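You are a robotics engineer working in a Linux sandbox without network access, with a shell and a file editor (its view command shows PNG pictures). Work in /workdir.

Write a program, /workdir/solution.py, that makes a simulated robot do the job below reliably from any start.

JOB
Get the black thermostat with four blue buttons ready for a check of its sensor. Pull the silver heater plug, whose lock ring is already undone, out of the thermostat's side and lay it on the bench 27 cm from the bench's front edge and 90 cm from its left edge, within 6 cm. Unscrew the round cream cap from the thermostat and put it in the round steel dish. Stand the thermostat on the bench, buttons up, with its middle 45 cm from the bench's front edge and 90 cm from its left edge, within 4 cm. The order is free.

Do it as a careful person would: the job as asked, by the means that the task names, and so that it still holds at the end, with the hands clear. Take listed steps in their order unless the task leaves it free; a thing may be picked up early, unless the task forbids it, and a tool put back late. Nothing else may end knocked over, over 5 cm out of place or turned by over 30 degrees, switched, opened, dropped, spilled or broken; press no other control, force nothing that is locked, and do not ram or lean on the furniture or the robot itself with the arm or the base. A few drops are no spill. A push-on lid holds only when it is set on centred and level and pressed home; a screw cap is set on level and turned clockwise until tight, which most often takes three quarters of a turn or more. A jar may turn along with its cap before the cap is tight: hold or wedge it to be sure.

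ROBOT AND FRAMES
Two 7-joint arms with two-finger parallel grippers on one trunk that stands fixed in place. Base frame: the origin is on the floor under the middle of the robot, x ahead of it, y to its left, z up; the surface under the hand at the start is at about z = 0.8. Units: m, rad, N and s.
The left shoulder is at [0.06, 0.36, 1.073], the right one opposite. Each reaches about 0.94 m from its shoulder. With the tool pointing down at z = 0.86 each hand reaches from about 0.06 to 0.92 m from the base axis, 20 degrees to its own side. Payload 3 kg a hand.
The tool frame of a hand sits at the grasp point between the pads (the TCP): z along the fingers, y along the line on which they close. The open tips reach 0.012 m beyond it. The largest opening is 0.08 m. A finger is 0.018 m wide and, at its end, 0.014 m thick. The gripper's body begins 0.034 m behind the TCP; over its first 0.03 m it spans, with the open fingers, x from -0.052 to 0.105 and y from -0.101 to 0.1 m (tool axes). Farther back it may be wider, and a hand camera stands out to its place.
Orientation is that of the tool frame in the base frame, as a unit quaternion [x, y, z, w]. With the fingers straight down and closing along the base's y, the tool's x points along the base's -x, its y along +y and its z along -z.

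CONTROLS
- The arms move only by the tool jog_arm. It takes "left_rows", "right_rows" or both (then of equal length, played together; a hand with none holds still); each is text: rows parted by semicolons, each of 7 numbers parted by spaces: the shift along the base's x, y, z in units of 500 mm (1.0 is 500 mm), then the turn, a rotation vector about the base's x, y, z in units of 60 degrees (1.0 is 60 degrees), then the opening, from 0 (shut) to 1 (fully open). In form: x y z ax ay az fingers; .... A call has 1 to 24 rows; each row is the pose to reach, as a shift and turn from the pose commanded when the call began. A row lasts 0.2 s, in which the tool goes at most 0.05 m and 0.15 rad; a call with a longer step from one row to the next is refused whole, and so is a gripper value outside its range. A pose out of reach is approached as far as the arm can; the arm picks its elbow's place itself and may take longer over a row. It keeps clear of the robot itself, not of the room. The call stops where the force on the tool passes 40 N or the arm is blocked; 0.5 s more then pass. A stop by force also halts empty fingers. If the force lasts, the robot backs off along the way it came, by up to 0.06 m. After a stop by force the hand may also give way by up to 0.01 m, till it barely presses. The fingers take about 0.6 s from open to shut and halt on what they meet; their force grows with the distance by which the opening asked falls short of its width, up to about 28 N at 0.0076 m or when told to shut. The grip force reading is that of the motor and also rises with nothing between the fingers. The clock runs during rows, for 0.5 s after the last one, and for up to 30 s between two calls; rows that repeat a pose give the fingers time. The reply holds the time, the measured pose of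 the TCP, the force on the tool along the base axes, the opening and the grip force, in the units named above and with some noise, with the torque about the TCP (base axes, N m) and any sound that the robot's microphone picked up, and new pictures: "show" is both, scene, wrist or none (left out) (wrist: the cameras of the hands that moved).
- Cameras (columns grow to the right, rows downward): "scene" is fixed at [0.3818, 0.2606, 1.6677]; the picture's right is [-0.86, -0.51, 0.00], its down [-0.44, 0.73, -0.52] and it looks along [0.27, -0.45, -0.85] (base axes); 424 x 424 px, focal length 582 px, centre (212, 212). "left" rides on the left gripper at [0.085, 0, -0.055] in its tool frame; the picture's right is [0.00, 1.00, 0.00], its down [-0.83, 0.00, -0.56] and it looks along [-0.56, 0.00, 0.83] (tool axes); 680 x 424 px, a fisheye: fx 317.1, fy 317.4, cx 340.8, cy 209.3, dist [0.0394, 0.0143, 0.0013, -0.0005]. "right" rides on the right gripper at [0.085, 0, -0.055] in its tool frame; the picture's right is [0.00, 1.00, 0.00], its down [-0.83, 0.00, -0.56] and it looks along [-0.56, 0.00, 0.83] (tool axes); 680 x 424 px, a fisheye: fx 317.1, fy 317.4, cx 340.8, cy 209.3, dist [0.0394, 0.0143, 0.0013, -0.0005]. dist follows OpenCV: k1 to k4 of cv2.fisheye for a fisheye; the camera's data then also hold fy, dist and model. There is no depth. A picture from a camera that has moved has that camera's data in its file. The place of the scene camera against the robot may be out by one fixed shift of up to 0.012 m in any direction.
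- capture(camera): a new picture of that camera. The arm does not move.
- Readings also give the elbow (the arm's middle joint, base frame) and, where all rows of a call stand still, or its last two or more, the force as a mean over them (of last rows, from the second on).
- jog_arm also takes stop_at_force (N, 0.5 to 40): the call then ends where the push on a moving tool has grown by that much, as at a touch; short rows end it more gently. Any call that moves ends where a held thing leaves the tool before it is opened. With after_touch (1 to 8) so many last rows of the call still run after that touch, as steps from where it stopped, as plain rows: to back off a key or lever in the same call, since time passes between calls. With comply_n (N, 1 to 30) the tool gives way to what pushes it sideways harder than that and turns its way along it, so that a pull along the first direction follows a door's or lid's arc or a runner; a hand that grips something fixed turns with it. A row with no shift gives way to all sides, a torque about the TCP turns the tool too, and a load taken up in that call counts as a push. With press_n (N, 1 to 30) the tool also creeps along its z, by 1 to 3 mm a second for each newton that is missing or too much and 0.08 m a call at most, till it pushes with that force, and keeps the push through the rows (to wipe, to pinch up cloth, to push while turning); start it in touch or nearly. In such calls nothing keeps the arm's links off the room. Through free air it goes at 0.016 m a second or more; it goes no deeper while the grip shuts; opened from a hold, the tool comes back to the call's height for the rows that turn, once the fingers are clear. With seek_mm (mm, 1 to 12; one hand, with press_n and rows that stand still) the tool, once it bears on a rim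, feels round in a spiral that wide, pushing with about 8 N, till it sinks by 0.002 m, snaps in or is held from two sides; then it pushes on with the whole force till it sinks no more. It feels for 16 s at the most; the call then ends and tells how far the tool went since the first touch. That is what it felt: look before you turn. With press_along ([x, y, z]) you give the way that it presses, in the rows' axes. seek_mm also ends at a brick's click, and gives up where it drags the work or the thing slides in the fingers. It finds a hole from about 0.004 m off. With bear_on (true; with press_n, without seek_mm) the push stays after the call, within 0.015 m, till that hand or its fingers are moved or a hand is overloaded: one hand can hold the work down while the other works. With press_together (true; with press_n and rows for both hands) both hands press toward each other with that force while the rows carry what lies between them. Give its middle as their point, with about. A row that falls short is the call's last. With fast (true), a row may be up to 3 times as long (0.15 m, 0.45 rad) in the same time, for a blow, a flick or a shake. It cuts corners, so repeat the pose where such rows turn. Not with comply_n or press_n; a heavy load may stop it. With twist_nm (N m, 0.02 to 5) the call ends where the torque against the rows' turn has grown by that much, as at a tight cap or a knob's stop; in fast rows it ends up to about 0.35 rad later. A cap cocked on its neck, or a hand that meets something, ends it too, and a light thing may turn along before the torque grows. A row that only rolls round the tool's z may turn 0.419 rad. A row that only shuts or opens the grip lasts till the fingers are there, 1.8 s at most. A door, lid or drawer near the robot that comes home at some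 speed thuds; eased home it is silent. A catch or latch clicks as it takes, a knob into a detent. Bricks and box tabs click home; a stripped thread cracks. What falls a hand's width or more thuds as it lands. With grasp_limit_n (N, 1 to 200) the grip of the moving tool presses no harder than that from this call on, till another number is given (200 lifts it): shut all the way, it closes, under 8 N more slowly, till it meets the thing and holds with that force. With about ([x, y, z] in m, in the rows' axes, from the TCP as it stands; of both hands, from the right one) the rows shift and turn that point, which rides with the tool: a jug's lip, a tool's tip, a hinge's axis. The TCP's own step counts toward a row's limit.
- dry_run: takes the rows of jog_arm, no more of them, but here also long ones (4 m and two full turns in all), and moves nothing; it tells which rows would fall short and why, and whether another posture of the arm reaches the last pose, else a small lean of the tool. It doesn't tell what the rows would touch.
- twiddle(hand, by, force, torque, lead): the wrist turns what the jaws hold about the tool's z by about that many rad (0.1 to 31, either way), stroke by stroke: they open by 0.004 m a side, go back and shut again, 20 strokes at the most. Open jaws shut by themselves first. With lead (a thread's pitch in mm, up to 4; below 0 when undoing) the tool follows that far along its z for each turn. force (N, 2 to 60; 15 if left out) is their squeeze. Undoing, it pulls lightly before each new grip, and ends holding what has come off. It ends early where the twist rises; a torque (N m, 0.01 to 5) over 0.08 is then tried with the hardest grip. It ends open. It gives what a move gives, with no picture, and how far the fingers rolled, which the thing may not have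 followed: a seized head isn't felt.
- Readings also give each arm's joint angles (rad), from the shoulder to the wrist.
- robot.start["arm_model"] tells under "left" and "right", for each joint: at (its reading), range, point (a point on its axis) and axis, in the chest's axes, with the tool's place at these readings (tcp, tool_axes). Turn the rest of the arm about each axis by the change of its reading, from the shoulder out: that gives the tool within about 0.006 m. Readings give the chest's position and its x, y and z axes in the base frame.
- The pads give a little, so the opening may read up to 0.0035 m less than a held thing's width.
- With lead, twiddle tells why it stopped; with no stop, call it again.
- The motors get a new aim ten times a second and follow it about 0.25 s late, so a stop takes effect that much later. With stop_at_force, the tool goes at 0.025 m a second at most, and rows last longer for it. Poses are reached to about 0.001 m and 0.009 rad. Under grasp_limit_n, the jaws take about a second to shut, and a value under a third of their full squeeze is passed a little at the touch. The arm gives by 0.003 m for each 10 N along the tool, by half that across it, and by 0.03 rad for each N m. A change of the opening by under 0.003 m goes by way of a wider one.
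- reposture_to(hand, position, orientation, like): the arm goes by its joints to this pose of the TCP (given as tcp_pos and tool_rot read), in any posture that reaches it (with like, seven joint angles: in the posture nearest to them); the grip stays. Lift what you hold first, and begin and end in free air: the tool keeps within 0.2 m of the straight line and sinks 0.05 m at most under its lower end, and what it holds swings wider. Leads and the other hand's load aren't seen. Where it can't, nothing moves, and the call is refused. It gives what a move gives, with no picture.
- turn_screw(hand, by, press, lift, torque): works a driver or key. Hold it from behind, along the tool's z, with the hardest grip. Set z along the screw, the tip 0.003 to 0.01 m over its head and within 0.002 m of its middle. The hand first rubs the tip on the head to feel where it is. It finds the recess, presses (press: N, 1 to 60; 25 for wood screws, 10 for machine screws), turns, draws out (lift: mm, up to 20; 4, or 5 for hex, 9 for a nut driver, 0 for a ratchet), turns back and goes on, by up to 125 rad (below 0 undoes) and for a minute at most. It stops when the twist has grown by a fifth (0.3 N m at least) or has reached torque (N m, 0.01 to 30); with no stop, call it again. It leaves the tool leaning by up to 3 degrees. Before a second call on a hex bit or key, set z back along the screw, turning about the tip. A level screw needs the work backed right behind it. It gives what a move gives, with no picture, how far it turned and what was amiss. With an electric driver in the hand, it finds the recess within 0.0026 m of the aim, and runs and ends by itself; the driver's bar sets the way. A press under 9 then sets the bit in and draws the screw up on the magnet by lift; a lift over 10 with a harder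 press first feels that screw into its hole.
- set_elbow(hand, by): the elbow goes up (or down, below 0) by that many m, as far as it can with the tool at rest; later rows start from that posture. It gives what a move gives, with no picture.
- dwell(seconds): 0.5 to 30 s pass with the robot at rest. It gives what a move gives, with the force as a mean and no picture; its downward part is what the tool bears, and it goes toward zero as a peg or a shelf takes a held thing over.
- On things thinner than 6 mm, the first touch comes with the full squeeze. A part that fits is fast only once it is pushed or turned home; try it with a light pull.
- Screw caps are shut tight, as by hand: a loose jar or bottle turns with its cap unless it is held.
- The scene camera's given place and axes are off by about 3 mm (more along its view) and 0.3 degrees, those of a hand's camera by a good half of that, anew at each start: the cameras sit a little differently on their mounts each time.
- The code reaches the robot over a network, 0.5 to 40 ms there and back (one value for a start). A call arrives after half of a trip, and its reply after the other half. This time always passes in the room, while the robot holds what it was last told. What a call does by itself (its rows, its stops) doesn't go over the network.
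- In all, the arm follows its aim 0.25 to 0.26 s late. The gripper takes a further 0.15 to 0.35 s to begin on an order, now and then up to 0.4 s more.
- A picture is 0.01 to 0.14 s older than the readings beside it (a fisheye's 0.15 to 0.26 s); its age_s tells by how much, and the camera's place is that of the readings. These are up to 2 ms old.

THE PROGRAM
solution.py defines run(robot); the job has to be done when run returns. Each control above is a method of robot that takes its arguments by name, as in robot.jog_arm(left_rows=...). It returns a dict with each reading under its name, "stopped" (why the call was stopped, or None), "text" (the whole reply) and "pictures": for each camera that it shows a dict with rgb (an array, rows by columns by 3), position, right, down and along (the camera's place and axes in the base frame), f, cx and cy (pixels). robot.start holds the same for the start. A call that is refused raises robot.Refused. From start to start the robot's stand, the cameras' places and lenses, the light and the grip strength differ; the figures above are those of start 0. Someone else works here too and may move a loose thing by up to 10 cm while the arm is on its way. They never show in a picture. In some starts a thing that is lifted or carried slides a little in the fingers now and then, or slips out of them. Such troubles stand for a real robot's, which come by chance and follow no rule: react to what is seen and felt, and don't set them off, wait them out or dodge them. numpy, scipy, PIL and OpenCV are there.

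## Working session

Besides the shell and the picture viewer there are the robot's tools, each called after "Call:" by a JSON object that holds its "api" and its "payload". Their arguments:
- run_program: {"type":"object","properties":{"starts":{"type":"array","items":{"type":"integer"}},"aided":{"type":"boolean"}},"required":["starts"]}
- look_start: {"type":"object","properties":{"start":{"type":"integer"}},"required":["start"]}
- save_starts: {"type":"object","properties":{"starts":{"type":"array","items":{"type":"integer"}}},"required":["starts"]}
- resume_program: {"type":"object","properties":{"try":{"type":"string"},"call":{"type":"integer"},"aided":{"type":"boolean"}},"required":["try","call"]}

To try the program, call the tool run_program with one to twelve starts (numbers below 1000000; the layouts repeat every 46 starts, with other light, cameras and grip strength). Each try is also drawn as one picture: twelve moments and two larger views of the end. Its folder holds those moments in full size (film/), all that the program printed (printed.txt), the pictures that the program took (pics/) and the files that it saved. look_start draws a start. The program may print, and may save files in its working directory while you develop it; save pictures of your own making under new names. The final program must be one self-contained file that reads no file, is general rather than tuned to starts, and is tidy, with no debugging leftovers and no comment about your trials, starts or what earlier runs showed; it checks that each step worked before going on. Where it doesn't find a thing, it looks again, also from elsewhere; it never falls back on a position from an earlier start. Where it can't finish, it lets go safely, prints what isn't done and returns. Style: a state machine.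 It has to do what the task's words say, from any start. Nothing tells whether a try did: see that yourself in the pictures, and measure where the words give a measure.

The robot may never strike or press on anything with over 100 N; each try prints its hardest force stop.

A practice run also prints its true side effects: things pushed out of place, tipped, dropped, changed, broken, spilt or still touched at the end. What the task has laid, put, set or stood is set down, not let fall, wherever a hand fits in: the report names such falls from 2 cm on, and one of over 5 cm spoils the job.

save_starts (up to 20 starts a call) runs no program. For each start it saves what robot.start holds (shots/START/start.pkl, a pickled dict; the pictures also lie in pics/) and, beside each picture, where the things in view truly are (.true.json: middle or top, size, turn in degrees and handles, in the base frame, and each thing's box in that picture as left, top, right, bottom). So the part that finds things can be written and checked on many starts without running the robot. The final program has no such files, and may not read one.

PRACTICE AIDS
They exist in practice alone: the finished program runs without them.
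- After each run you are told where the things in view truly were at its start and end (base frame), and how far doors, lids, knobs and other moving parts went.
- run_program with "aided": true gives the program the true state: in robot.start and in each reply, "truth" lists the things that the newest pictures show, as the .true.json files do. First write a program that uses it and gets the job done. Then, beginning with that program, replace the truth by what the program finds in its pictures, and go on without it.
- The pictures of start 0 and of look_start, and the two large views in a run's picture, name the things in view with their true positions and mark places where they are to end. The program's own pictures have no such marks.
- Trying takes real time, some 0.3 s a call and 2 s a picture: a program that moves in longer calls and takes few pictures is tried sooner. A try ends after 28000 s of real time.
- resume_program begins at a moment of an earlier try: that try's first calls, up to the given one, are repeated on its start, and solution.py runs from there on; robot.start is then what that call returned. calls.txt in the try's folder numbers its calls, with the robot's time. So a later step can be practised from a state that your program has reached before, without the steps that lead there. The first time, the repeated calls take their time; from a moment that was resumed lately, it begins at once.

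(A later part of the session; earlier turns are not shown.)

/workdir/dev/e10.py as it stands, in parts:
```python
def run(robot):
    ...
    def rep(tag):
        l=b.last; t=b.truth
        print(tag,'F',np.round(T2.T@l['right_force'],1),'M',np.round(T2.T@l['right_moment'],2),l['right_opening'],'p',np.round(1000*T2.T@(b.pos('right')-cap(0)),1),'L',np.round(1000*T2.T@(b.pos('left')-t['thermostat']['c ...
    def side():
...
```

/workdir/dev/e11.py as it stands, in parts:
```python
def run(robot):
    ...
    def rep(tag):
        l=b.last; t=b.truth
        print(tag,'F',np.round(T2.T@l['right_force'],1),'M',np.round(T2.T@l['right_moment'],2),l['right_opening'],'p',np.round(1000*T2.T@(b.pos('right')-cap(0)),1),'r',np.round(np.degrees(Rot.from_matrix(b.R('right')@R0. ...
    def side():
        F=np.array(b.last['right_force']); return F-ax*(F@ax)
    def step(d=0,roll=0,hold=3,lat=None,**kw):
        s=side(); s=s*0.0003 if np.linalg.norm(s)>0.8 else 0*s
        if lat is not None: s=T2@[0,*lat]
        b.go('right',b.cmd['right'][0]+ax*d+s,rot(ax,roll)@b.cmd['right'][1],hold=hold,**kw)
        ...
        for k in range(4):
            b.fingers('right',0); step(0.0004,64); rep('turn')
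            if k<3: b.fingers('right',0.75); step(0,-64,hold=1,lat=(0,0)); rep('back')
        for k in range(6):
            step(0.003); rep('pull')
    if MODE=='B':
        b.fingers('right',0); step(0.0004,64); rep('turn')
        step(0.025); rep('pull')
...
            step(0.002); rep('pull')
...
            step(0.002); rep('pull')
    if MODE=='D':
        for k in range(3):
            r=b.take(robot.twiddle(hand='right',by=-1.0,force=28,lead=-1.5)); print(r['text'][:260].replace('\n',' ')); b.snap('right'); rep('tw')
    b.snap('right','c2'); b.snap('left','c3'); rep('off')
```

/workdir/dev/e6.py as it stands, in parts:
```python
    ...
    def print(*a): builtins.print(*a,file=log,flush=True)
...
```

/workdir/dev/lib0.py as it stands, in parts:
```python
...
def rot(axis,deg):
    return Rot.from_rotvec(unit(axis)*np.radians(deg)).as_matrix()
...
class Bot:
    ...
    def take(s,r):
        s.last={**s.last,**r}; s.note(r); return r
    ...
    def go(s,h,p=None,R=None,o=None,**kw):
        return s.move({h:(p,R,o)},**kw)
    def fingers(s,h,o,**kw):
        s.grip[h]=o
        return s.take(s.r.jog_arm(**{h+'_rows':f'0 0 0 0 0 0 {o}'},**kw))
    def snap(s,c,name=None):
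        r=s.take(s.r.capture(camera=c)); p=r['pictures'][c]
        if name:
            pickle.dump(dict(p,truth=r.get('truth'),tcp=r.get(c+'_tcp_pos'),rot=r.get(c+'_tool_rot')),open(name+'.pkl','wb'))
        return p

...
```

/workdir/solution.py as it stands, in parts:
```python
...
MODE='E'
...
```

Call:
{"api": "resume_program", "payload": {"try": "runs/012_start3", "call": 89, "aided": true}}

```text
start 3: the program ran to its end; ended at 168 s after 24 calls; force stops 0; side effects: thermostat tipped; thermostat is still touched; sensor cap is still touched; picture: runs/017_start3/film.png
truly, at the start (base frame, m): heater plug middle [0.764, -0.013, 0.832], turned 104.0 degrees; sensor housing middle [0.812, 0.051, 0.829], slid to 0.0 (shut 0.0, open 0.0); thermostat middle [0.77, 0.05, 0.828], turned -90.0 degrees; fan lock ring middle [0.715, -0.225, 0.808], turned to 360.0 degrees (shut 0.0, open 360.0); nut middle [0.522, 0.242, 0.818], turned -90.0 degrees; nut middle [0.548, 0.268, 0.818], turned -70.0 degrees; fan plug middle [0.716, -0.236, 0.807], turned 11.0 degrees; steel parts dish middle [0.54, 0.25, 0.821], turned -90.0 degrees; nut middle [0.558, 0.236, 0.818], turned -40.0 degrees; heater lock ring middle [0.764, -0.002, 0.832], turned to 360.0 degrees (shut 0.0, open 360.0); supply lead middle [0.829, -0.009, 0.807]; fan lead middle [0.832, -0.432, 0.802]; unit button middle [0.965, -0.12, 0.858], slid to -0.0 (shut 0.0, open 0.002); heater lead middle [0.745, 0.122, 0.805]; fan rotor middle [0.964, -0.349, 0.856], turned to -0.0 degrees (shut 0.0, open 360.0); sensor cap middle [0.825, 0.051, 0.829], turned -90.0 degrees
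truly, at the end (base frame, m): heater plug middle [0.576, 0.021, 0.843], turned -64.0 degrees; sensor housing middle [0.649, 0.01, 0.872], slid to 0.0 (shut 0.0, open 0.0); thermostat middle [0.636, 0.039, 0.845], turned -156.0 degrees; work bench top [0.8, 0.05, 0.8], turned -90.0 degrees; sensor cap middle [0.658, -0.011, 0.889], turned -123.0 degrees; heater lock ring middle [0.585, 0.025, 0.843], turned to 360.0 degrees (shut 0.0, open 360.0); supply lead middle [0.738, 0.032, 0.812]; heater lead middle [0.672, 0.154, 0.806]; steel parts dish middle [0.54, 0.25, 0.821], turned -90.0 degrees; fan lock ring middle [0.715, -0.225, 0.808], turned to 360.0 degrees (shut 0.0, open 360.0); fan plug middle [0.716, -0.236, 0.807], turned 11.0 degrees; capacitor middle [0.9, 0.265, 0.807], turned -60.0 degrees; unit button middle [0.965, -0.12, 0.858], slid to -0.0 (shut 0.0, open 0.002); room thermometer middle [0.971, -0.121, 0.829], turned -102.0 degrees; terminal block middle [0.92, 0.295, 0.805], turned -78.0 degrees; socket switch middle [1.027, 0.15, 0.835], turned to 12.0 degrees (shut -12.0, open 12.0)
truly, parts that move: sensor housing slides from 0 (shut) to 0 (open) mm: 0 at the start, 0 to 0 on the way, 0 at the end; fan lock ring turns from 0 (shut) to 360 (open) degrees: 360 at the start, 360 to 360 on the way, 360 at the end; heater lock ring turns from 0 (shut) to 360 (open) degrees: 360 at the start, 360 to 360 on the way, 360 at the end; unit button slides from 0 (shut) to 2 (open) mm: -0 at the start, -0 to -0 on the way, -0 at the end; fan rotor turns from 0 (shut) to 360 (open) degrees: -0 at the start, -0 to -0 on the way, -0 at the end; socket switch turns from -12 (shut) to 12 (open) degrees: 12 at the start, 12 to 12 on the way, 12 at the end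; output socket slides from 0 (shut) to 0 (open) mm: -0 at the start, -0 to -0 on the way, -0 at the end
turn F [-0.5 -1.5  0.6] M [-0.    0.01  0.  ] 0.0455 p [59.3  2.7 -1.3] r 64.0 L -0.1 cap [58.  1.  0.] 47.0 52
back F [ 0.1  0.6 -0.2] M [-0.01  0.05 -0.03] 0.0603 p [58.8  2.6 -0.8] r 0.0 L 0.0 cap [57.  1.  0.] 47.0 52
turn F [-0.  -0.4  0.5] M [-0.02 -0.01  0.  ] 0.046 p [59.6  2.  -0.7] r 64.0 L -0.1 cap [57.  1.  1.] 129.0 52
back F [-0.2 -0.2  0.2] M [-0.    0.    0.01] 0.0598 p [59.8  2.2 -1.5] r 0.0 L -0.1 cap [57.  1.  0.] 129.0 52
turn F [ 2.5 -0.5  2.5] M [ 0.    0.02 -0.04] 0.0453 p [60.2  2.3 -1.2] r 64.0 L -0.2 cap [57.  1.  0.] -167.0 52
back F [-0.5  0.3  1. ] M [ 0.01  0.01 -0.01] 0.0603 p [60.3  2.3 -1.4] r 0.0 L -0.1 cap [57.  1.  0.] -167.0 52
turn F [ 0.1 -0.7  2.9] M [ 0.05 -0.03 -0.02] 0.0459 p [60.1  1.8 -1.7] r 64.0 L 0.1 cap [58.  2. -1.] -122.0 52
pull F [-1.7 -0.7  2. ] M [-0.03  0.03 -0.04] 0.0459 p [62.1  1.5 -1.3] r 64.0 L 0.4 cap [60.  2.  0.] -122.0 52
pull F [-7.1  0.9  0.9] M [ 0.01  0.   -0.03] 0.0459 p [63.4  1.6 -1.2] r 64.0 L 1.8 cap [60.  2.  1.] -122.0 52
pull F [-7.9  0.7  1.1] M [ 0.   -0.03 -0.01] 0.0459 p [65.   0.9 -1.2] r 64.0 L 2.8 cap [60.  2.  1.] -122.0 52
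pull F [-10.    1.4   0.1] M [-0.02 -0.01  0.  ] 0.0459 p [66.1  1.1 -0.6] r 64.0 L 3.6 cap [60.  1.  1.] -122.0 52
pull F [-12.5   1.6  -1.3] M [-0.01 -0.01  0.01] 0.0459 p [68.1  0.9 -0.3] r 64.0 L 4.7 cap [60.  2.  1.] -122.0 52
pull F [-3.6 -1.  -1.6] M [ 0.01  0.06 -0.1 ] 0.0459 p [70.1  1.4 -0.7] r 64.0 L 5.0 cap [62.  2.  1.] -123.0 52
off F [-3.6 -1.  -1.6] M [ 0.01  0.06 -0.1 ] 0.0459 p [70.1  1.4 -0.7] r 64.0 L 5.0 cap [70.  2.  1.] -123.0 52
```

```bash
cd /workdir && (cat dev/lib0.py; echo "MODE='B'"; cat dev/e11.py) > solution.py
```

```text
(no output)
```

Call:
{"api": "resume_program", "payload": {"try": "runs/012_start3", "call": 89, "aided": true}}

```text
start 3: the program ran to its end; ended at 137 s after 7 calls; force stops 0; side effects: thermostat tipped; thermostat is still touched; sensor cap is still touched; picture: runs/018_start3/film.png
truly, at the start (base frame, m): heater plug middle [0.764, -0.013, 0.832], turned 104.0 degrees; sensor housing middle [0.812, 0.051, 0.829], slid to 0.0 (shut 0.0, open 0.0); thermostat middle [0.77, 0.05, 0.828], turned -90.0 degrees; fan lock ring middle [0.715, -0.225, 0.808], turned to 360.0 degrees (shut 0.0, open 360.0); nut middle [0.522, 0.242, 0.818], turned -90.0 degrees; nut middle [0.548, 0.268, 0.818], turned -70.0 degrees; fan plug middle [0.716, -0.236, 0.807], turned 11.0 degrees; steel parts dish middle [0.54, 0.25, 0.821], turned -90.0 degrees; nut middle [0.558, 0.236, 0.818], turned -40.0 degrees; heater lock ring middle [0.764, -0.002, 0.832], turned to 360.0 degrees (shut 0.0, open 360.0); supply lead middle [0.829, -0.009, 0.807]; fan lead middle [0.832, -0.432, 0.802]; unit button middle [0.965, -0.12, 0.858], slid to -0.0 (shut 0.0, open 0.002); heater lead middle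 [0.745, 0.122, 0.805]; fan rotor middle [0.964, -0.349, 0.856], turned to -0.0 degrees (shut 0.0, open 360.0); sensor cap middle [0.825, 0.051, 0.829], turned -90.0 degrees
truly, at the end (base frame, m): heater plug middle [0.576, 0.013, 0.849], turned -64.0 degrees; sensor housing middle [0.649, 0.003, 0.878], slid to 0.0 (shut 0.0, open 0.0); thermostat middle [0.636, 0.032, 0.851], turned -156.0 degrees; work bench top [0.8, 0.05, 0.8], turned -90.0 degrees; sensor cap middle [0.655, -0.01, 0.889], turned 48.0 degrees; output socket middle [0.589, 0.019, 0.849], slid to -0.0 (shut 0.0, open 0.0); heater lock ring middle [0.586, 0.017, 0.849], turned to 360.0 degrees (shut 0.0, open 360.0); supply lead middle [0.739, 0.029, 0.813]; heater lead middle [0.671, 0.152, 0.808]; steel parts dish middle [0.54, 0.25, 0.821], turned -90.0 degrees; fan lock ring middle [0.715, -0.225, 0.808], turned to 360.0 degrees (shut 0.0, open 360.0); fan plug middle [0.716, -0.236, 0.807], turned 11.0 degrees; capacitor middle [0.9, 0.265, 0.807], turned -60.0 degrees; unit button middle [0.965, -0.12, 0.858], slid to -0.0 (shut 0.0, open 0.002); room thermometer middle [0.971, -0.121, 0.829], turned -102.0 degrees; terminal block middle [0.92, 0.295, 0.805], turned -78.0 degrees
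truly, parts that move: sensor housing slides from 0 (shut) to 0 (open) mm: 0 at the start, 0 to 0 on the way, 0 at the end; fan lock ring turns from 0 (shut) to 360 (open) degrees: 360 at the start, 360 to 360 on the way, 360 at the end; heater lock ring turns from 0 (shut) to 360 (open) degrees: 360 at the start, 360 to 360 on the way, 360 at the end; unit button slides from 0 (shut) to 2 (open) mm: -0 at the start, -0 to -0 on the way, -0 at the end; fan rotor turns from 0 (shut) to 360 (open) degrees: -0 at the start, -0 to -0 on the way, -0 at the end; socket switch turns from -12 (shut) to 12 (open) degrees: 12 at the start, 12 to 12 on the way, 12 at the end; output socket slides from 0 (shut) to 0 (open) mm: -0 at the start, -0 to -0 on the way, -0 at the end
turn F [-0.5 -1.5  0.6] M [-0.    0.01  0.  ] 0.0455 p [59.3  2.7 -1.3] r 64.0 L -0.1 cap [58.  1.  0.] 47.0 52
pull F [-21.7   1.2   0.1] M [-0.02 -0.   -0.04] 0.0452 p [71.6 -0.  -0.1] r 64.0 L 9.4 cap [60.  2.  2.] 48.0 51
off F [-21.7   1.2   0.1] M [-0.02 -0.   -0.04] 0.0452 p [71.6 -0.  -0.1] r 64.0 L 9.4 cap [60.  2.  2.] 48.0 51
```

```bash
cd /workdir && (cat dev/lib0.py; echo "MODE='D'"; cat dev/e11.py) > solution.py
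```

```text
(no output)
```

Call:
{"api": "resume_program", "payload": {"try": "runs/012_start3", "call": 89, "aided": true}}

```text
start 3: the program ran to its end; ended at 170 s after 10 calls; force stops 0; side effects: thermostat tipped; thermostat is still touched; picture: runs/019_start3/film.png
truly, at the start (base frame, m): heater plug middle [0.764, -0.013, 0.832], turned 104.0 degrees; sensor housing middle [0.812, 0.051, 0.829], slid to 0.0 (shut 0.0, open 0.0); thermostat middle [0.77, 0.05, 0.828], turned -90.0 degrees; fan lock ring middle [0.715, -0.225, 0.808], turned to 360.0 degrees (shut 0.0, open 360.0); nut middle [0.522, 0.242, 0.818], turned -90.0 degrees; nut middle [0.548, 0.268, 0.818], turned -70.0 degrees; fan plug middle [0.716, -0.236, 0.807], turned 11.0 degrees; steel parts dish middle [0.54, 0.25, 0.821], turned -90.0 degrees; nut middle [0.558, 0.236, 0.818], turned -40.0 degrees; heater lock ring middle [0.764, -0.002, 0.832], turned to 360.0 degrees (shut 0.0, open 360.0); supply lead middle [0.829, -0.009, 0.807]; fan lead middle [0.832, -0.432, 0.802]; unit button middle [0.965, -0.12, 0.858], slid to -0.0 (shut 0.0, open 0.002); heater lead middle [0.745, 0.122, 0.805]; fan rotor middle [0.964, -0.349, 0.856], turned to -0.0 degrees (shut 0.0, open 360.0); sensor cap middle [0.825, 0.051, 0.829], turned -90.0 degrees
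truly, at the end (base frame, m): heater plug middle [0.576, 0.021, 0.842], turned -63.0 degrees; sensor housing middle [0.649, 0.011, 0.871], slid to 0.0 (shut 0.0, open 0.0); thermostat middle [0.636, 0.04, 0.845], turned -156.0 degrees; work bench top [0.8, 0.05, 0.8], turned -90.0 degrees; sensor cap middle [0.654, -0.002, 0.882], turned 160.0 degrees; heater lock ring middle [0.586, 0.026, 0.843], turned to 360.0 degrees (shut 0.0, open 360.0); supply lead middle [0.738, 0.032, 0.811]; heater lead middle [0.671, 0.155, 0.806]; fan lock ring middle [0.715, -0.225, 0.808], turned to 360.0 degrees (shut 0.0, open 360.0); fan plug middle [0.716, -0.236, 0.807], turned 11.0 degrees; capacitor middle [0.9, 0.265, 0.807], turned -60.0 degrees; unit button middle [0.965, -0.12, 0.858], slid to -0.0 (shut 0.0, open 0.002); room thermometer middle [0.971, -0.121, 0.829], turned -102.0 degrees; terminal block middle [0.92, 0.295, 0.805], turned -78.0 degrees; socket switch middle [1.027, 0.15, 0.835], turned to 12.0 degrees (shut -12.0, open 12.0); power adapter middle [1.013, 0.21, 0.843], turned -90.0 degrees
truly, parts that move: sensor housing slides from 0 (shut) to 0 (open) mm: 0 at the start, 0 to 0 on the way, 0 at the end; fan lock ring turns from 0 (shut) to 360 (open) degrees: 360 at the start, 360 to 360 on the way, 360 at the end; heater lock ring turns from 0 (shut) to 360 (open) degrees: 360 at the start, 360 to 360 on the way, 360 at the end; unit button slides from 0 (shut) to 2 (open) mm: -0 at the start, -0 to -0 on the way, -0 at the end; fan rotor turns from 0 (shut) to 360 (open) degrees: -0 at the start, -0 to -0 on the way, -0 at the end; socket switch turns from -12 (shut) to 12 (open) degrees: 12 at the start, 12 to 12 on the way, 12 at the end; output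 socket slides from 0 (shut) to 0 (open) mm: -0 at the start, -0 to -0 on the way, -0 at the end
time: 137.3 left_tcp_pos: [0.665, 0.0649, 0.8596] left_tool_rot: [0.915, 0.098, -0.166, 0.353] left_force: [0.1, 0.9, -0.9] left_mean force: [0.25, 0.17, -0.39] left_moment: [0.07, 0.07, 0.02] left_opening: 0.0692 left_grasp_force: 36.4 left_joint angles: [-0.
tw F [ 0.1  0.1 -0.1] M [-0.    0.03  0.03] 0.0697 p [59.3  1.7 -2. ] r 57.0 L 0.2 cap [57.  1.  0.] 42.0 52
time: 154.3 left_tcp_pos: [0.665, 0.0653, 0.86] left_tool_rot: [0.914, 0.099, -0.167, 0.355] left_force: [-0.1, -0.4, 1.0] left_mean force: [0.56, -0.39, 1.95] left_moment: [-0.04, 0.17, 0.06] left_opening: 0.0692 left_grasp_force: 35.6 left_joint angles: [-0.
tw F [-0.1 -0.1 -0.1] M [0.01 0.   0.02] 0.0698 p [62.4  2.5 -1.8] r 77.0 L 0.2 cap [59.  1.  1.] 78.0 52
time: 169.7 left_tcp_pos: [0.665, 0.0654, 0.8601] left_tool_rot: [0.915, 0.099, -0.168, 0.354] left_force: [1.0, 0.1, 2.4] left_mean force: [1.31, 0.4, 1.61] left_moment: [-0.04, 0.15, 0.03] left_opening: 0.0692 left_grasp_force: 36.0 left_joint angles: [-0.50
tw F [-0.5 -0.6 -0.1] M [0.01 0.   0.01] 0.0692 p [65.9  2.8 -0.9] r 77.0 L 0.2 cap [59.  1.  1.] 160.0 53
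off F [-0.5 -0.6 -0.1] M [0.01 0.   0.01] 0.0692 p [65.9  2.8 -0.9] r 77.0 L 0.2 cap [59.  1.  1.] 160.0 53
```

```bash
cd /workdir && python - <<'EOF'
s=open('dev/e11.py').read()
s=s.replace("    if MODE=='D':","""    if MODE=='E':
        step(0.005); b.fingers('right',0); step(0.0004,64); rep('turn')
        for k in range(7):
            step(0.002); rep('pull')
    if MODE=='F':
        b.fingers('right',0,grasp_limit_n=8); step(0.0004,64); rep('turn')
        for k in range(7):
            step(0.002); rep('pull')
    if MODE=='D':""")
s=s.replace("t['sensor cap']['tilt'])","t['sensor cap']['tilt'],[x for x in l['text'].split('\\n') if 'sound' in x or 'hear' in x])")
open('dev/e11.py','w').write(s)
EOF
(cat dev/lib0.py; echo "MODE='E'"; cat dev/e11.py) > solution.py
```

```text
(no output)
```

Call:
{"api": "resume_program", "payload": {"try": "runs/012_start3", "call": 89, "aided": true}}

```text
start 3: the program ran to its end; ended at 146 s after 14 calls; force stops 0; side effects: thermostat tipped; thermostat is still touched; sensor cap is still touched; picture: runs/020_start3/film.png
truly, at the start (base frame, m): heater plug middle [0.764, -0.013, 0.832], turned 104.0 degrees; sensor housing middle [0.812, 0.051, 0.829], slid to 0.0 (shut 0.0, open 0.0); thermostat middle [0.77, 0.05, 0.828], turned -90.0 degrees; fan lock ring middle [0.715, -0.225, 0.808], turned to 360.0 degrees (shut 0.0, open 360.0); nut middle [0.522, 0.242, 0.818], turned -90.0 degrees; nut middle [0.548, 0.268, 0.818], turned -70.0 degrees; fan plug middle [0.716, -0.236, 0.807], turned 11.0 degrees; steel parts dish middle [0.54, 0.25, 0.821], turned -90.0 degrees; nut middle [0.558, 0.236, 0.818], turned -40.0 degrees; heater lock ring middle [0.764, -0.002, 0.832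], turned to 360.0 degrees (shut 0.0, open 360.0); supply lead middle [0.829, -0.009, 0.807]; fan lead middle [0.832, -0.432, 0.802]; unit button middle [0.965, -0.12, 0.858], slid to -0.0 (shut 0.0, open 0.002); heater lead middle [0.745, 0.122, 0.805]; fan rotor middle [0.964, -0.349, 0.856], turned to -0.0 degrees (shut 0.0, open 360.0); sensor cap middle [0.825, 0.051, 0.829], turned -90.0 degrees
truly, at the end (base frame, m): heater plug middle [0.575, 0.018, 0.845], turned -64.0 degrees; sensor housing middle [0.649, 0.007, 0.874], slid to 0.0 (shut 0.0, open 0.0); thermostat middle [0.635, 0.036, 0.847], turned -156.0 degrees; work bench top [0.8, 0.05, 0.8], turned -90.0 degrees; sensor cap middle [0.654, -0.007, 0.885], turned 47.0 degrees; heater lock ring middle [0.585, 0.022, 0.845], turned to 360.0 degrees (shut 0.0, open 360.0); supply lead middle [0.738, 0.031, 0.812]; heater lead middle [0.671, 0.154, 0.806]; steel parts dish middle [0.54, 0.25, 0.821], turned -90.0 degrees; fan lock ring middle [0.715, -0.225, 0.808], turned to 360.0 degrees (shut 0.0, open 360.0); fan plug middle [0.716, -0.236, 0.807], turned 11.0 degrees; capacitor middle [0.9, 0.265, 0.807], turned -60.0 degrees; unit button middle [0.965, -0.12, 0.858], slid to -0.0 (shut 0.0, open 0.002); room thermometer middle [0.971, -0.121, 0.829], turned -102.0 degrees; terminal block middle [0.92, 0.295, 0.805], turned -78.0 degrees; socket switch middle [1.027, 0.15, 0.835], turned to 12.0 degrees (shut -12.0, open 12.0)
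truly, parts that move: sensor housing slides from 0 (shut) to 0 (open) mm: 0 at the start, 0 to 0 on the way, 0 at the end; fan lock ring turns from 0 (shut) to 360 (open) degrees: 360 at the start, 360 to 360 on the way, 360 at the end; heater lock ring turns from 0 (shut) to 360 (open) degrees: 360 at the start, 360 to 360 on the way, 360 at the end; unit button slides from 0 (shut) to 2 (open) mm: -0 at the start, -0 to -0 on the way, -0 at the end; fan rotor turns from 0 (shut) to 360 (open) degrees: -0 at the start, -0 to -0 on the way, -0 at the end; socket switch turns from -12 (shut) to 12 (open) degrees: 12 at the start, 12 to 12 on the way, 12 at the end; output socket slides from 0 (shut) to 0 (open) mm: -0 at the start, -0 to -0 on the way, -0 at the end
turn F [ 0.7  0.2 -0.5] M [0.04 0.   0.06] 0.0452 p [63.4  2.2 -0.3] r 64.0 L -0.0 cap [57.  1.  1.] 47.0 52 []
pull F [ 0.3 -2.2  0.5] M [-0.03 -0.   -0.  ] 0.0452 p [65.2  2.7 -0.3] r 64.0 L 0.0 cap [59.  1.  1.] 47.0 52 []
pull F [-4.1 -2.1  0. ] M [0.01 0.01 0.04] 0.0452 p [66.3  1.9 -0.5] r 64.0 L 0.6 cap [59.  2.  1.] 47.0 52 []
pull F [-5.2  0.6 -1.3] M [-0.02 -0.01 -0.03] 0.0452 p [67.2  1.1 -0.8] r 64.0 L 1.9 cap [59.  1.  1.] 47.0 52 []
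pull F [-6.6  1.1 -0.4] M [-0.01  0.   -0.02] 0.0452 p [68.3  0.8 -0.6] r 64.0 L 2.5 cap [60.  1.  1.] 47.0 52 []
pull F [-7.3  1.1 -0.5] M [-0.02 -0.01  0.  ] 0.0452 p [69.2  0.7 -0.4] r 64.0 L 2.7 cap [60.  1.  1.] 47.0 52 []
pull F [-8.8  1.3 -0.4] M [-0.02 -0.   -0.04] 0.0452 p [70.1  0.7 -0.5] r 64.0 L 3.1 cap [60.  2.  1.] 47.0 52 []
pull F [-10.4   0.4  -0.1] M [ 0.04  0.02 -0.05] 0.0452 p [71.   1.1 -0.3] r 64.0 L 4.2 cap [60.  2.  1.] 47.0 52 []
off F [-10.4   0.4  -0.1] M [ 0.04  0.02 -0.05] 0.0452 p [71.   1.1 -0.3] r 64.0 L 4.2 cap [60.  2.  1.] 47.0 52 []
```

```bash
cd /workdir && (cat dev/lib0.py; echo "MODE='F'"; cat dev/e11.py) > solution.py
```

```text
(no output)
```

Call:
{"api": "resume_program", "payload": {"try": "runs/012_start3", "call": 89, "aided": true}}

```text
start 3: the program ran to its end; ended at 145 s after 13 calls; force stops 0; side effects: thermostat tipped; thermostat is still touched; sensor cap is still touched; picture: runs/021_start3/film.png
truly, at the start (base frame, m): heater plug middle [0.764, -0.013, 0.832], turned 104.0 degrees; sensor housing middle [0.812, 0.051, 0.829], slid to 0.0 (shut 0.0, open 0.0); thermostat middle [0.77, 0.05, 0.828], turned -90.0 degrees; fan lock ring middle [0.715, -0.225, 0.808], turned to 360.0 degrees (shut 0.0, open 360.0); nut middle [0.522, 0.242, 0.818], turned -90.0 degrees; nut middle [0.548, 0.268, 0.818], turned -70.0 degrees; fan plug middle [0.716, -0.236, 0.807], turned 11.0 degrees; steel parts dish middle [0.54, 0.25, 0.821], turned -90.0 degrees; nut middle [0.558, 0.236, 0.818], turned -40.0 degrees; heater lock ring middle [0.764, -0.002, 0.832], turned to 360.0 degrees (shut 0.0, open 360.0); supply lead middle [0.829, -0.009, 0.807]; fan lead middle [0.832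, -0.432, 0.802]; unit button middle [0.965, -0.12, 0.858], slid to -0.0 (shut 0.0, open 0.002); heater lead middle [0.745, 0.122, 0.805]; fan rotor middle [0.964, -0.349, 0.856], turned to -0.0 degrees (shut 0.0, open 360.0); sensor cap middle [0.825, 0.051, 0.829], turned -90.0 degrees
truly, at the end (base frame, m): heater plug middle [0.575, 0.018, 0.845], turned -64.0 degrees; sensor housing middle [0.649, 0.007, 0.874], slid to 0.0 (shut 0.0, open 0.0); thermostat middle [0.636, 0.037, 0.847], turned -156.0 degrees; work bench top [0.8, 0.05, 0.8], turned -90.0 degrees; sensor cap middle [0.654, -0.006, 0.886], turned 47.0 degrees; output socket middle [0.588, 0.024, 0.845], slid to -0.0 (shut 0.0, open 0.0); heater lock ring middle [0.585, 0.023, 0.845], turned to 360.0 degrees (shut 0.0, open 360.0); supply lead middle [0.738, 0.031, 0.812]; heater lead middle [0.671, 0.154, 0.806]; steel parts dish middle [0.54, 0.25, 0.821], turned -90.0 degrees; fan lock ring middle [0.715, -0.225, 0.808], turned to 360.0 degrees (shut 0.0, open 360.0); fan plug middle [0.716, -0.236, 0.807], turned 11.0 degrees; capacitor middle [0.9, 0.265, 0.807], turned -60.0 degrees; unit button middle [0.965, -0.12, 0.858], slid to -0.0 (shut 0.0, open 0.002); room thermometer middle [0.971, -0.121, 0.829], turned -102.0 degrees; terminal block middle [0.92, 0.295, 0.805], turned -78.0 degrees
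truly, parts that move: sensor housing slides from 0 (shut) to 0 (open) mm: 0 at the start, 0 to 0 on the way, 0 at the end; fan lock ring turns from 0 (shut) to 360 (open) degrees: 360 at the start, 360 to 360 on the way, 360 at the end; heater lock ring turns from 0 (shut) to 360 (open) degrees: 360 at the start, 360 to 360 on the way, 360 at the end; unit button slides from 0 (shut) to 2 (open) mm: -0 at the start, -0 to -0 on the way, -0 at the end; fan rotor turns from 0 (shut) to 360 (open) degrees: -0 at the start, -0 to -0 on the way, -0 at the end; socket switch turns from -12 (shut) to 12 (open) degrees: 12 at the start, 12 to 12 on the way, 12 at the end; output socket slides from 0 (shut) to 0 (open) mm: -0 at the start, -0 to -0 on the way, -0 at the end
turn F [0.1 0.4 0.4] M [-0.02  0.01  0.  ] 0.046 p [59.5  2.2 -1.3] r 64.0 L 0.0 cap [58.  2.  0.] 47.0 52 []
pull F [-2.3 -2.1  0.5] M [ 0.03 -0.01 -0.02] 0.046 p [60.7  2.5 -1.1] r 64.0 L 0.1 cap [59.  1.  1.] 47.0 52 []
pull F [-3.5 -1.8 -0.1] M [-0.03  0.   -0.03] 0.046 p [61.4  1.9 -1.3] r 64.0 L 0.9 cap [60.  1.  0.] 47.0 52 []
pull F [-5.4 -0.7  0.4] M [-0.01  0.   -0.  ] 0.046 p [62.6  1.4 -1.2] r 64.0 L 1.7 cap [60.  2.  0.] 47.0 52 []
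pull F [-6.9  0.9 -0.7] M [0.03 0.02 0.03] 0.046 p [63.6  1.5 -0.9] r 64.0 L 2.2 cap [59.  1.  2.] 47.0 52 []
pull F [-8.1  0.6 -0.5] M [-0.01 -0.03 -0.01] 0.046 p [64.5  1.  -0.8] r 64.0 L 2.9 cap [60.  2.  2.] 47.0 52 []
pull F [-9.5  0.5  0.2] M [ 0.01  0.02 -0.02] 0.046 p [65.5  0.6 -0.7] r 64.0 L 3.4 cap [60.  2.  1.] 47.0 52 []
pull F [-10.2   0.7  -0.9] M [-0.01  0.03 -0.02] 0.046 p [66.1  1.  -0.5] r 64.0 L 3.6 cap [61.  1.  2.] 47.0 52 []
off F [-10.2   0.7  -0.9] M [-0.01  0.03 -0.02] 0.046 p [66.1  1.  -0.5] r 64.0 L 3.6 cap [61.  1.  2.] 47.0 52 []
```

```bash
cd /workdir && python - <<'EOF'
s=open('dev/e11.py').read()
s=s.replace("    if MODE=='D':","""    if MODE=='G':
        b.fingers('right',0); step(0.0004,64); rep('turn')
        step(0.008); rep('pull')
        x=0.008
        for k in range(12):
            w=[T2[:,1],T2[:,2],-T2[:,1],-T2[:,2]][k%4]
            R=b.cmd['right'][1]
            b.go('right',None,rot(w,5)@R,hold=2); rep(f'tilt{k%4}')
            b.go('right',None,R,hold=1)
            if np.dot(b.last['right_force'],ax)>-2: break
            if k%4==3: step(0.004); x+=0.004; rep('pull')
        else:
            return
        step(0.004); x+=0.004; rep('out'); b.snap('left','c4')
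        while x>-0.004:
            step(-0.002); x-=0.002; rep('in')
            if np.dot(b.last['right_force'],ax)>6: break
        for k in range(6):
            step(0.002); rep('out')
    if MODE=='D':""")
s=s.replace(",[x for x in l['text'].split('\\n') if 'sound' in x or 'hear' in x])",",*[x for x in l['text'].split('\\n') if 'sound' in x or 'hear' in x])")
open('dev/e11.py','w').write(s)
EOF
(cat dev/lib0.py; echo "MODE='G'"; cat dev/e11.py) > solution.py
```

```text
(no output)
```

Call:
{"api": "resume_program", "payload": {"try": "runs/012_start3", "call": 89, "aided": true}}

```text
start 3: the program ran to its end; ended at 164 s after 30 calls; force stops 0; side effects: thermostat tipped; thermostat is still touched; sensor cap is still touched; picture: runs/022_start3/film.png
truly, at the start (base frame, m): heater plug middle [0.764, -0.013, 0.832], turned 104.0 degrees; sensor housing middle [0.812, 0.051, 0.829], slid to 0.0 (shut 0.0, open 0.0); thermostat middle [0.77, 0.05, 0.828], turned -90.0 degrees; fan lock ring middle [0.715, -0.225, 0.808], turned to 360.0 degrees (shut 0.0, open 360.0); nut middle [0.522, 0.242, 0.818], turned -90.0 degrees; nut middle [0.548, 0.268, 0.818], turned -70.0 degrees; fan plug middle [0.716, -0.236, 0.807], turned 11.0 degrees; steel parts dish middle [0.54, 0.25, 0.821], turned -90.0 degrees; nut middle [0.558, 0.236, 0.818], turned -40.0 degrees; heater lock ring middle [0.764, -0.002, 0.832], turned to 360.0 degrees (shut 0.0, open 360.0); supply lead middle [0.829, -0.009, 0.807]; fan lead middle [0.832, -0.432, 0.802]; unit button middle [0.965, -0.12, 0.858], slid to -0.0 (shut 0.0, open 0.002); heater lead middle [0.745, 0.122, 0.805]; fan rotor middle [0.964, -0.349, 0.856], turned to -0.0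 degrees (shut 0.0, open 360.0); sensor cap middle [0.825, 0.051, 0.829], turned -90.0 degrees
truly, at the end (base frame, m): heater plug middle [0.575, 0.022, 0.842], turned -64.0 degrees; sensor housing middle [0.648, 0.011, 0.871], slid to 0.0 (shut 0.0, open 0.0); thermostat middle [0.635, 0.04, 0.845], turned -156.0 degrees; work bench top [0.8, 0.05, 0.8], turned -90.0 degrees; sensor cap middle [0.656, -0.008, 0.886], turned 45.0 degrees; output socket middle [0.588, 0.028, 0.843], slid to -0.0 (shut 0.0, open 0.0); heater lock ring middle [0.585, 0.026, 0.843], turned to 360.0 degrees (shut 0.0, open 360.0); supply lead middle [0.737, 0.032, 0.812]; heater lead middle [0.672, 0.155, 0.806]; steel parts dish middle [0.54, 0.25, 0.821], turned -90.0 degrees; fan lock ring middle [0.715, -0.225, 0.808], turned to 360.0 degrees (shut 0.0, open 360.0); fan plug middle [0.716, -0.236, 0.807], turned 11.0 degrees; capacitor middle [0.9, 0.265, 0.807], turned -60.0 degrees; unit button middle [0.965, -0.12, 0.858], slid to -0.0 (shut 0.0, open 0.002); room thermometer middle [0.971, -0.121, 0.829], turned -102.0 degrees; terminal block middle [0.92, 0.295, 0.805], turned -78.0 degrees
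truly, parts that move: sensor housing slides from 0 (shut) to 0 (open) mm: 0 at the start, 0 to 0 on the way, 0 at the end; fan lock ring turns from 0 (shut) to 360 (open) degrees: 360 at the start, 360 to 360 on the way, 360 at the end; heater lock ring turns from 0 (shut) to 360 (open) degrees: 360 at the start, 360 to 360 on the way, 360 at the end; unit button slides from 0 (shut) to 2 (open) mm: -0 at the start, -0 to -0 on the way, -0 at the end; fan rotor turns from 0 (shut) to 360 (open) degrees: -0 at the start, -0 to -0 on the way, -0 at the end; socket switch turns from -12 (shut) to 12 (open) degrees: 12 at the start, 12 to 12 on the way, 12 at the end; output socket slides from 0 (shut) to 0 (open) mm: -0 at the start, -0 to -0 on the way, -0 at the end
turn F [-0.5 -1.5  0.6] M [-0.    0.01  0.  ] 0.0455 p [59.3  2.7 -1.3] r 64.0 L -0.1 cap [58.  1.  0.] 47.0 52
pull F [-6.5 -0.7  1. ] M [-0.02 -0.02 -0.03] 0.0455 p [63.5  1.1 -1.3] r 64.0 L 2.5 cap [60.  2.  0.] 48.0 52
tilt0 F [-5.6 -0.5 -0. ] M [ 0.08 -0.07 -0.14] 0.0453 p [63.7  1.9 -1.8] r 64.0 L 1.9 cap [59.  2.  1.] 47.0 54
tilt1 F [-4.6  0.8  0.9] M [ 0.02 -0.07 -0.16] 0.0451 p [64.   1.7 -1.5] r 64.0 L 2.1 cap [60.  2.  0.] 47.0 53
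tilt2 F [-3.6 -0.8  1.5] M [0.03 0.1  0.14] 0.0451 p [64.2  1.1 -1.2] r 64.0 L 1.7 cap [60.  2.  1.] 46.0 51
tilt3 F [-2.1 -2.1  2.8] M [ 0.03 -0.02 -0.21] 0.0451 p [64.1  1.1 -1.2] r 64.0 L 1.0 cap [61.  0.  1.] 45.0 51
out F [ 0.3  0.1 -0.2] M [ 0.    0.03 -0.04] 0.045 p [70.8  1.3 -1.6] r 64.0 L 0.1 cap [68.  1.  0.] 47.0 51
in F [0.5 0.1 0.2] M [ 0.01  0.01 -0.01] 0.045 p [69.5  1.5 -1.6] r 64.0 L 0.1 cap [67.  1.  0.] 47.0 51
in F [-0.3  0.5 -0.7] M [ 0.01 -0.01  0.  ] 0.045 p [68.4  2.5 -1.8] r 64.0 L 0.1 cap [65.  3. -0.] 47.0 51
in F [-1.8  0.3  0.4] M [-0.    0.01 -0.02] 0.045 p [65.9  1.7 -1.6] r 64.0 L 0.1 cap [63.  2.  0.] 47.0 51
in F [ 3.7  0.2 -0.2] M [ 0.02  0.03 -0.07] 0.045 p [64.9  2.1 -2.5] r 64.0 L -0.2 cap [62.  1. -2.] 47.0 51
in F [ 4.6  1.  -1.1] M [ 0.    0.07 -0.08] 0.045 p [63.9  1.9 -2.4] r 64.0 L -0.7 cap [61.  1. -1.] 45.0 53
in F [ 5.7 -1.   0.8] M [ 0.02  0.06 -0.04] 0.045 p [63.4  2.4 -2.2] r 64.0 L -1.2 cap [62.  1. -3.] 45.0 53
in F [9.3 0.  0.6] M [ 0.02  0.02 -0.03] 0.045 p [62.9  2.6 -2. ] r 64.0 L -1.6 cap [61.  2. -2.] 45.0 53
out F [ 6.8 -0.2  0.2] M [-0.03  0.04 -0.04] 0.045 p [62.9  2.5 -2.1] r 64.0 L -1.5 cap [61.  2. -2.] 45.0 53
out F [3.9 1.5 0.1] M [-0.02  0.03 -0.07] 0.045 p [63.1  1.7 -2.4] r 64.0 L -1.0 cap [61.  0. -2.] 45.0 53
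out F [ 1.4 -0.5 -0.6] M [-0.02  0.    0.02] 0.045 p [63.8  1.8 -2.5] r 64.0 L -0.5 cap [62.  2. -1.] 45.0 53
out F [0.3 0.5 0. ] M [-0.02  0.03 -0.02] 0.045 p [65.1  0.8 -2.2] r 64.0 L -0.0 cap [63.  0. -1.] 45.0 53
out F [-0.9 -0.3  0.2] M [-0.02  0.01 -0.03] 0.045 p [67.3  1.6 -1.4] r 64.0 L 0.0 cap [64.  1.  1.] 45.0 53
out F [-0.3  0.3 -0.4] M [0.02 0.02 0.02] 0.045 p [69.6  1.4 -2.1] r 64.0 L 0.0 cap [67.  1.  0.] 45.0 53
off F [-0.3  0.3 -0.4] M [0.02 0.02 0.02] 0.045 p [69.6  1.4 -2.1] r 64.0 L 0.0 cap [67.  1.  0.] 45.0 53
```

```bash
cd /workdir && head -12 runs/022_start3/printed.txt
```

```text
turn F [-0.5 -1.5  0.6] M [-0.    0.01  0.  ] 0.0455 p [59.3  2.7 -1.3] r 64.0 L -0.1 cap [58.  1.  0.] 47.0 52
pull F [-6.5 -0.7  1. ] M [-0.02 -0.02 -0.03] 0.0455 p [63.5  1.1 -1.3] r 64.0 L 2.5 cap [60.  2.  0.] 48.0 52
tilt0 F [-5.6 -0.5 -0. ] M [ 0.08 -0.07 -0.14] 0.0453 p [63.7  1.9 -1.8] r 64.0 L 1.9 cap [59.  2.  1.] 47.0 54
tilt1 F [-4.6  0.8  0.9] M [ 0.02 -0.07 -0.16] 0.0451 p [64.   1.7 -1.5] r 64.0 L 2.1 cap [60.  2.  0.] 47.0 53
tilt2 F [-3.6 -0.8  1.5] M [0.03 0.1  0.14] 0.0451 p [64.2  1.1 -1.2] r 64.0 L 1.7 cap [60.  2.  1.] 46.0 51
tilt3 F [-2.1 -2.1  2.8] M [ 0.03 -0.02 -0.21] 0.0451 p [64.1  1.1 -1.2] r 64.0 L 1.0 cap [61.  0.  1.] 45.0 51
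out F [ 0.3  0.1 -0.2] M [ 0.    0.03 -0.04] 0.045 p [70.8  1.3 -1.6] r 64.0 L 0.1 cap [68.  1.  0.] 47.0 51
in F [0.5 0.1 0.2] M [ 0.01  0.01 -0.01] 0.045 p [69.5  1.5 -1.6] r 64.0 L 0.1 cap [67.  1.  0.] 47.0 51
in F [-0.3  0.5 -0.7] M [ 0.01 -0.01  0.  ] 0.045 p [68.4  2.5 -1.8] r 64.0 L 0.1 cap [65.  3. -0.] 47.0 51
in F [-1.8  0.3  0.4] M [-0.    0.01 -0.02] 0.045 p [65.9  1.7 -1.6] r 64.0 L 0.1 cap [63.  2.  0.] 47.0 51
in F [ 3.7  0.2 -0.2] M [ 0.02  0.03 -0.07] 0.045 p [64.9  2.1 -2.5] r 64.0 L -0.2 cap [62.  1. -2.] 47.0 51
in F [ 4.6  1.  -1.1] M [ 0.    0.07 -0.08] 0.045 p [63.9  1.9 -2.4] r 64.0 L -0.7 cap [61.  1. -1.] 45.0 53
```

```bash
cd /workdir && python - <<'EOF'
s=open('dev/e11.py').read()
s=s.replace("    if MODE=='D':","""    if MODE[0]=='H':
        n=int(MODE[1])
        for k in range(n):
            b.fingers('right',0); step(0.0004,64 if k<n-1 else int(MODE[2:])); rep('turn')
            if k<n-1: b.fingers('right',0.75); step(0,-64,hold=1,lat=(0,0))
        for pull in (0.008,0.004,0.004,0.004):
            x=b.cmd['right'][1][:,0]*np.radians(6)/(np.pi/3); d=ax*pull/0.5
            rows=[[*d,0,0,0,0]]+[[*d,*(x*s),0] for s in (1,1,0,-1,-1,0,1,1,0,-1,-1,0,0,0,0)]
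            b.take(robot.jog_arm(right_rows='; '.join(' '.join(f'{v:.5f}' for v in r) for r in rows)))
            b.cmd['right']=(b.cmd['right'][0]+ax*pull,b.cmd['right'][1]); rep('rock')
        print(b.last['text'])
    if MODE=='D':""")
open('dev/e11.py','w').write(s)
EOF
(cat dev/lib0.py; echo "MODE='H164'"; cat dev/e11.py) > solution.py
```

```text
(no output)
```

Call:
{"api": "resume_program", "payload": {"try": "runs/012_start3", "call": 89, "aided": true}}

```text
start 3: the program ran to its end; ended at 150 s after 10 calls; force stops 0; side effects: thermostat tipped; thermostat is still touched; sensor cap is still touched; picture: runs/023_start3/film.png
truly, at the start (base frame, m): heater plug middle [0.764, -0.013, 0.832], turned 104.0 degrees; sensor housing middle [0.812, 0.051, 0.829], slid to 0.0 (shut 0.0, open 0.0); thermostat middle [0.77, 0.05, 0.828], turned -90.0 degrees; fan lock ring middle [0.715, -0.225, 0.808], turned to 360.0 degrees (shut 0.0, open 360.0); nut middle [0.522, 0.242, 0.818], turned -90.0 degrees; nut middle [0.548, 0.268, 0.818], turned -70.0 degrees; fan plug middle [0.716, -0.236, 0.807], turned 11.0 degrees; steel parts dish middle [0.54, 0.25, 0.821], turned -90.0 degrees; nut middle [0.558, 0.236, 0.818], turned -40.0 degrees; heater lock ring middle [0.764, -0.002, 0.832], turned to 360.0 degrees (shut 0.0, open 360.0); supply lead middle [0.829, -0.009, 0.807]; fan lead middle [0.832, -0.432, 0.802]; unit button middle [0.965, -0.12, 0.858], slid to -0.0 (shut 0.0, open 0.002); heater lead middle [0.745, 0.122, 0.805]; fan rotor middle [0.964, -0.349, 0.856], turned to -0.0 degrees (shut 0.0, open 360.0); sensor cap middle [0.825, 0.051, 0.829], turned -90.0 degrees
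truly, at the end (base frame, m): heater plug middle [0.575, 0.022, 0.842], turned -64.0 degrees; sensor housing middle [0.648, 0.011, 0.871], slid to 0.0 (shut 0.0, open 0.0); thermostat middle [0.635, 0.04, 0.845], turned -156.0 degrees; work bench top [0.8, 0.05, 0.8], turned -90.0 degrees; sensor cap middle [0.658, -0.013, 0.891], turned 46.0 degrees; heater lock ring middle [0.585, 0.027, 0.843], turned to 360.0 degrees (shut 0.0, open 360.0); supply lead middle [0.737, 0.032, 0.811]; heater lead middle [0.672, 0.155, 0.806]; steel parts dish middle [0.54, 0.25, 0.821], turned -90.0 degrees; fan lock ring middle [0.715, -0.225, 0.808], turned to 360.0 degrees (shut 0.0, open 360.0); fan plug middle [0.716, -0.236, 0.807], turned 11.0 degrees; capacitor middle [0.9, 0.265, 0.807], turned -60.0 degrees; unit button middle [0.965, -0.12, 0.858], slid to -0.0 (shut 0.0, open 0.002); room thermometer middle [0.971, -0.121, 0.829], turned -102.0 degrees; terminal block middle [0.92, 0.295, 0.805], turned -78.0 degrees; socket switch middle [1.027, 0.15, 0.835], turned to 12.0 degrees (shut -12.0, open 12.0)
truly, parts that move: sensor housing slides from 0 (shut) to 0 (open) mm: 0 at the start, 0 to 0 on the way, 0 at the end; fan lock ring turns from 0 (shut) to 360 (open) degrees: 360 at the start, 360 to 360 on the way, 360 at the end; heater lock ring turns from 0 (shut) to 360 (open) degrees: 360 at the start, 360 to 360 on the way, 360 at the end; unit button slides from 0 (shut) to 2 (open) mm: -0 at the start, -0 to -0 on the way, -0 at the end; fan rotor turns from 0 (shut) to 360 (open) degrees: -0 at the start, -0 to -0 on the way, -0 at the end; socket switch turns from -12 (shut) to 12 (open) degrees: 12 at the start, 12 to 12 on the way, 12 at the end; output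 socket slides from 0 (shut) to 0 (open) mm: -0 at the start, -0 to -0 on the way, -0 at the end
turn F [-0.6 -1.   1.3] M [-0.01  0.01 -0.  ] 0.0455 p [59.6  2.3 -1.4] r 64.0 L 0.0 cap [58.  1.  0.] 47.0 52
rock F [ 0.7 -0.3 -0. ] M [-0.02 -0.02 -0.02] 0.0447 p [67.7  2.1 -1.9] r 64.0 L -0.1 cap [62.  2. -0.] 46.0 52
rock F [-0.3 -0.4 -0.5] M [-0.04  0.   -0.03] 0.0447 p [69.6  1.4 -1.8] r 64.0 L -0.0 cap [64.  1. -1.] 46.0 52
rock F [ 0.2  0.  -0.1] M [-0.01 -0.    0.02] 0.0447 p [75.6  2.6 -1. ] r 64.0 L -0.1 cap [69.  2.  2.] 46.0 52
rock F [ 1.1  0.2 -0.3] M [-0.02  0.05  0.  ] 0.0447 p [79.9  1.8 -1.3] r 64.0 L -0.1 cap [74.  1.  1.] 46.0 52
time: 150.1
left_tcp_pos: [0.665, 0.0653, 0.8596]
left_tool_rot: [0.915, 0.098, -0.166, 0.354]
left_force: [0.8, 0.1, -0.8]
left_mean force: [0.24, 0.28, -0.65]
left_moment: [0.05, -0.01, -0.01]
left_opening: 0.0692
left_grasp_force: 36.1
left_joint angles: [-0.506, 1.056, 0.976, 1.705, -0.019, 0.806, -2.73]
left_elbow: [0.3526, 0.4452, 1.1883]
right_tcp_pos: [0.66, -0.0167, 0.8948]
right_tool_rot: [-0.583, 0.684, 0.416, 0.138]
right_force: [0.6, -0.9, 0.5]
right_mean force: [-0.06, -0.4, -0.32]
right_moment: [0.04, 0.03, -0.01]
right_opening: 0.0447
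right_grasp_force: 33.9
right_joint angles: [0.094, 0.747, 0.293, 1.58, 0.824, 1.086, -1.587]
right_elbow: [0.3265, -0.3097, 1.2526]
right joints allow a turn about the tool's z of: [3.665, -2.967]
chest position: [-0.0001, 0.0001, 1.0728]
chest axes: [[1.0, 0.0, 0.0], [0.0, 1.0, 0.0], [0.0, 0.0, 1.0]]
off F [ 1.1  0.2 -0.3] M [-0.02  0.05  0.  ] 0.0447 p [79.9  1.8 -1.3] r 64.0 L -0.1 cap [74.  1.  1.] 46.0 52
```

```bash
cd /workdir && head -5 runs/023_start3/printed.txt; sed -i '/print(b.last\[.text.\])/d' dev/e11.py; (cat dev/lib0.py; echo "MODE='H235'"; cat dev/e11.py) > solution.py
```

```text
turn F [-0.6 -1.   1.3] M [-0.01  0.01 -0.  ] 0.0455 p [59.6  2.3 -1.4] r 64.0 L 0.0 cap [58.  1.  0.] 47.0 52
rock F [ 0.7 -0.3 -0. ] M [-0.02 -0.02 -0.02] 0.0447 p [67.7  2.1 -1.9] r 64.0 L -0.1 cap [62.  2. -0.] 46.0 52
rock F [-0.3 -0.4 -0.5] M [-0.04  0.   -0.03] 0.0447 p [69.6  1.4 -1.8] r 64.0 L -0.0 cap [64.  1. -1.] 46.0 52
rock F [ 0.2  0.  -0.1] M [-0.01 -0.    0.02] 0.0447 p [75.6  2.6 -1. ] r 64.0 L -0.1 cap [69.  2.  2.] 46.0 52
rock F [ 1.1  0.2 -0.3] M [-0.02  0.05  0.  ] 0.0447 p [79.9  1.8 -1.3] r 64.0 L -0.1 cap [74.  1.  1.] 46.0 52
```

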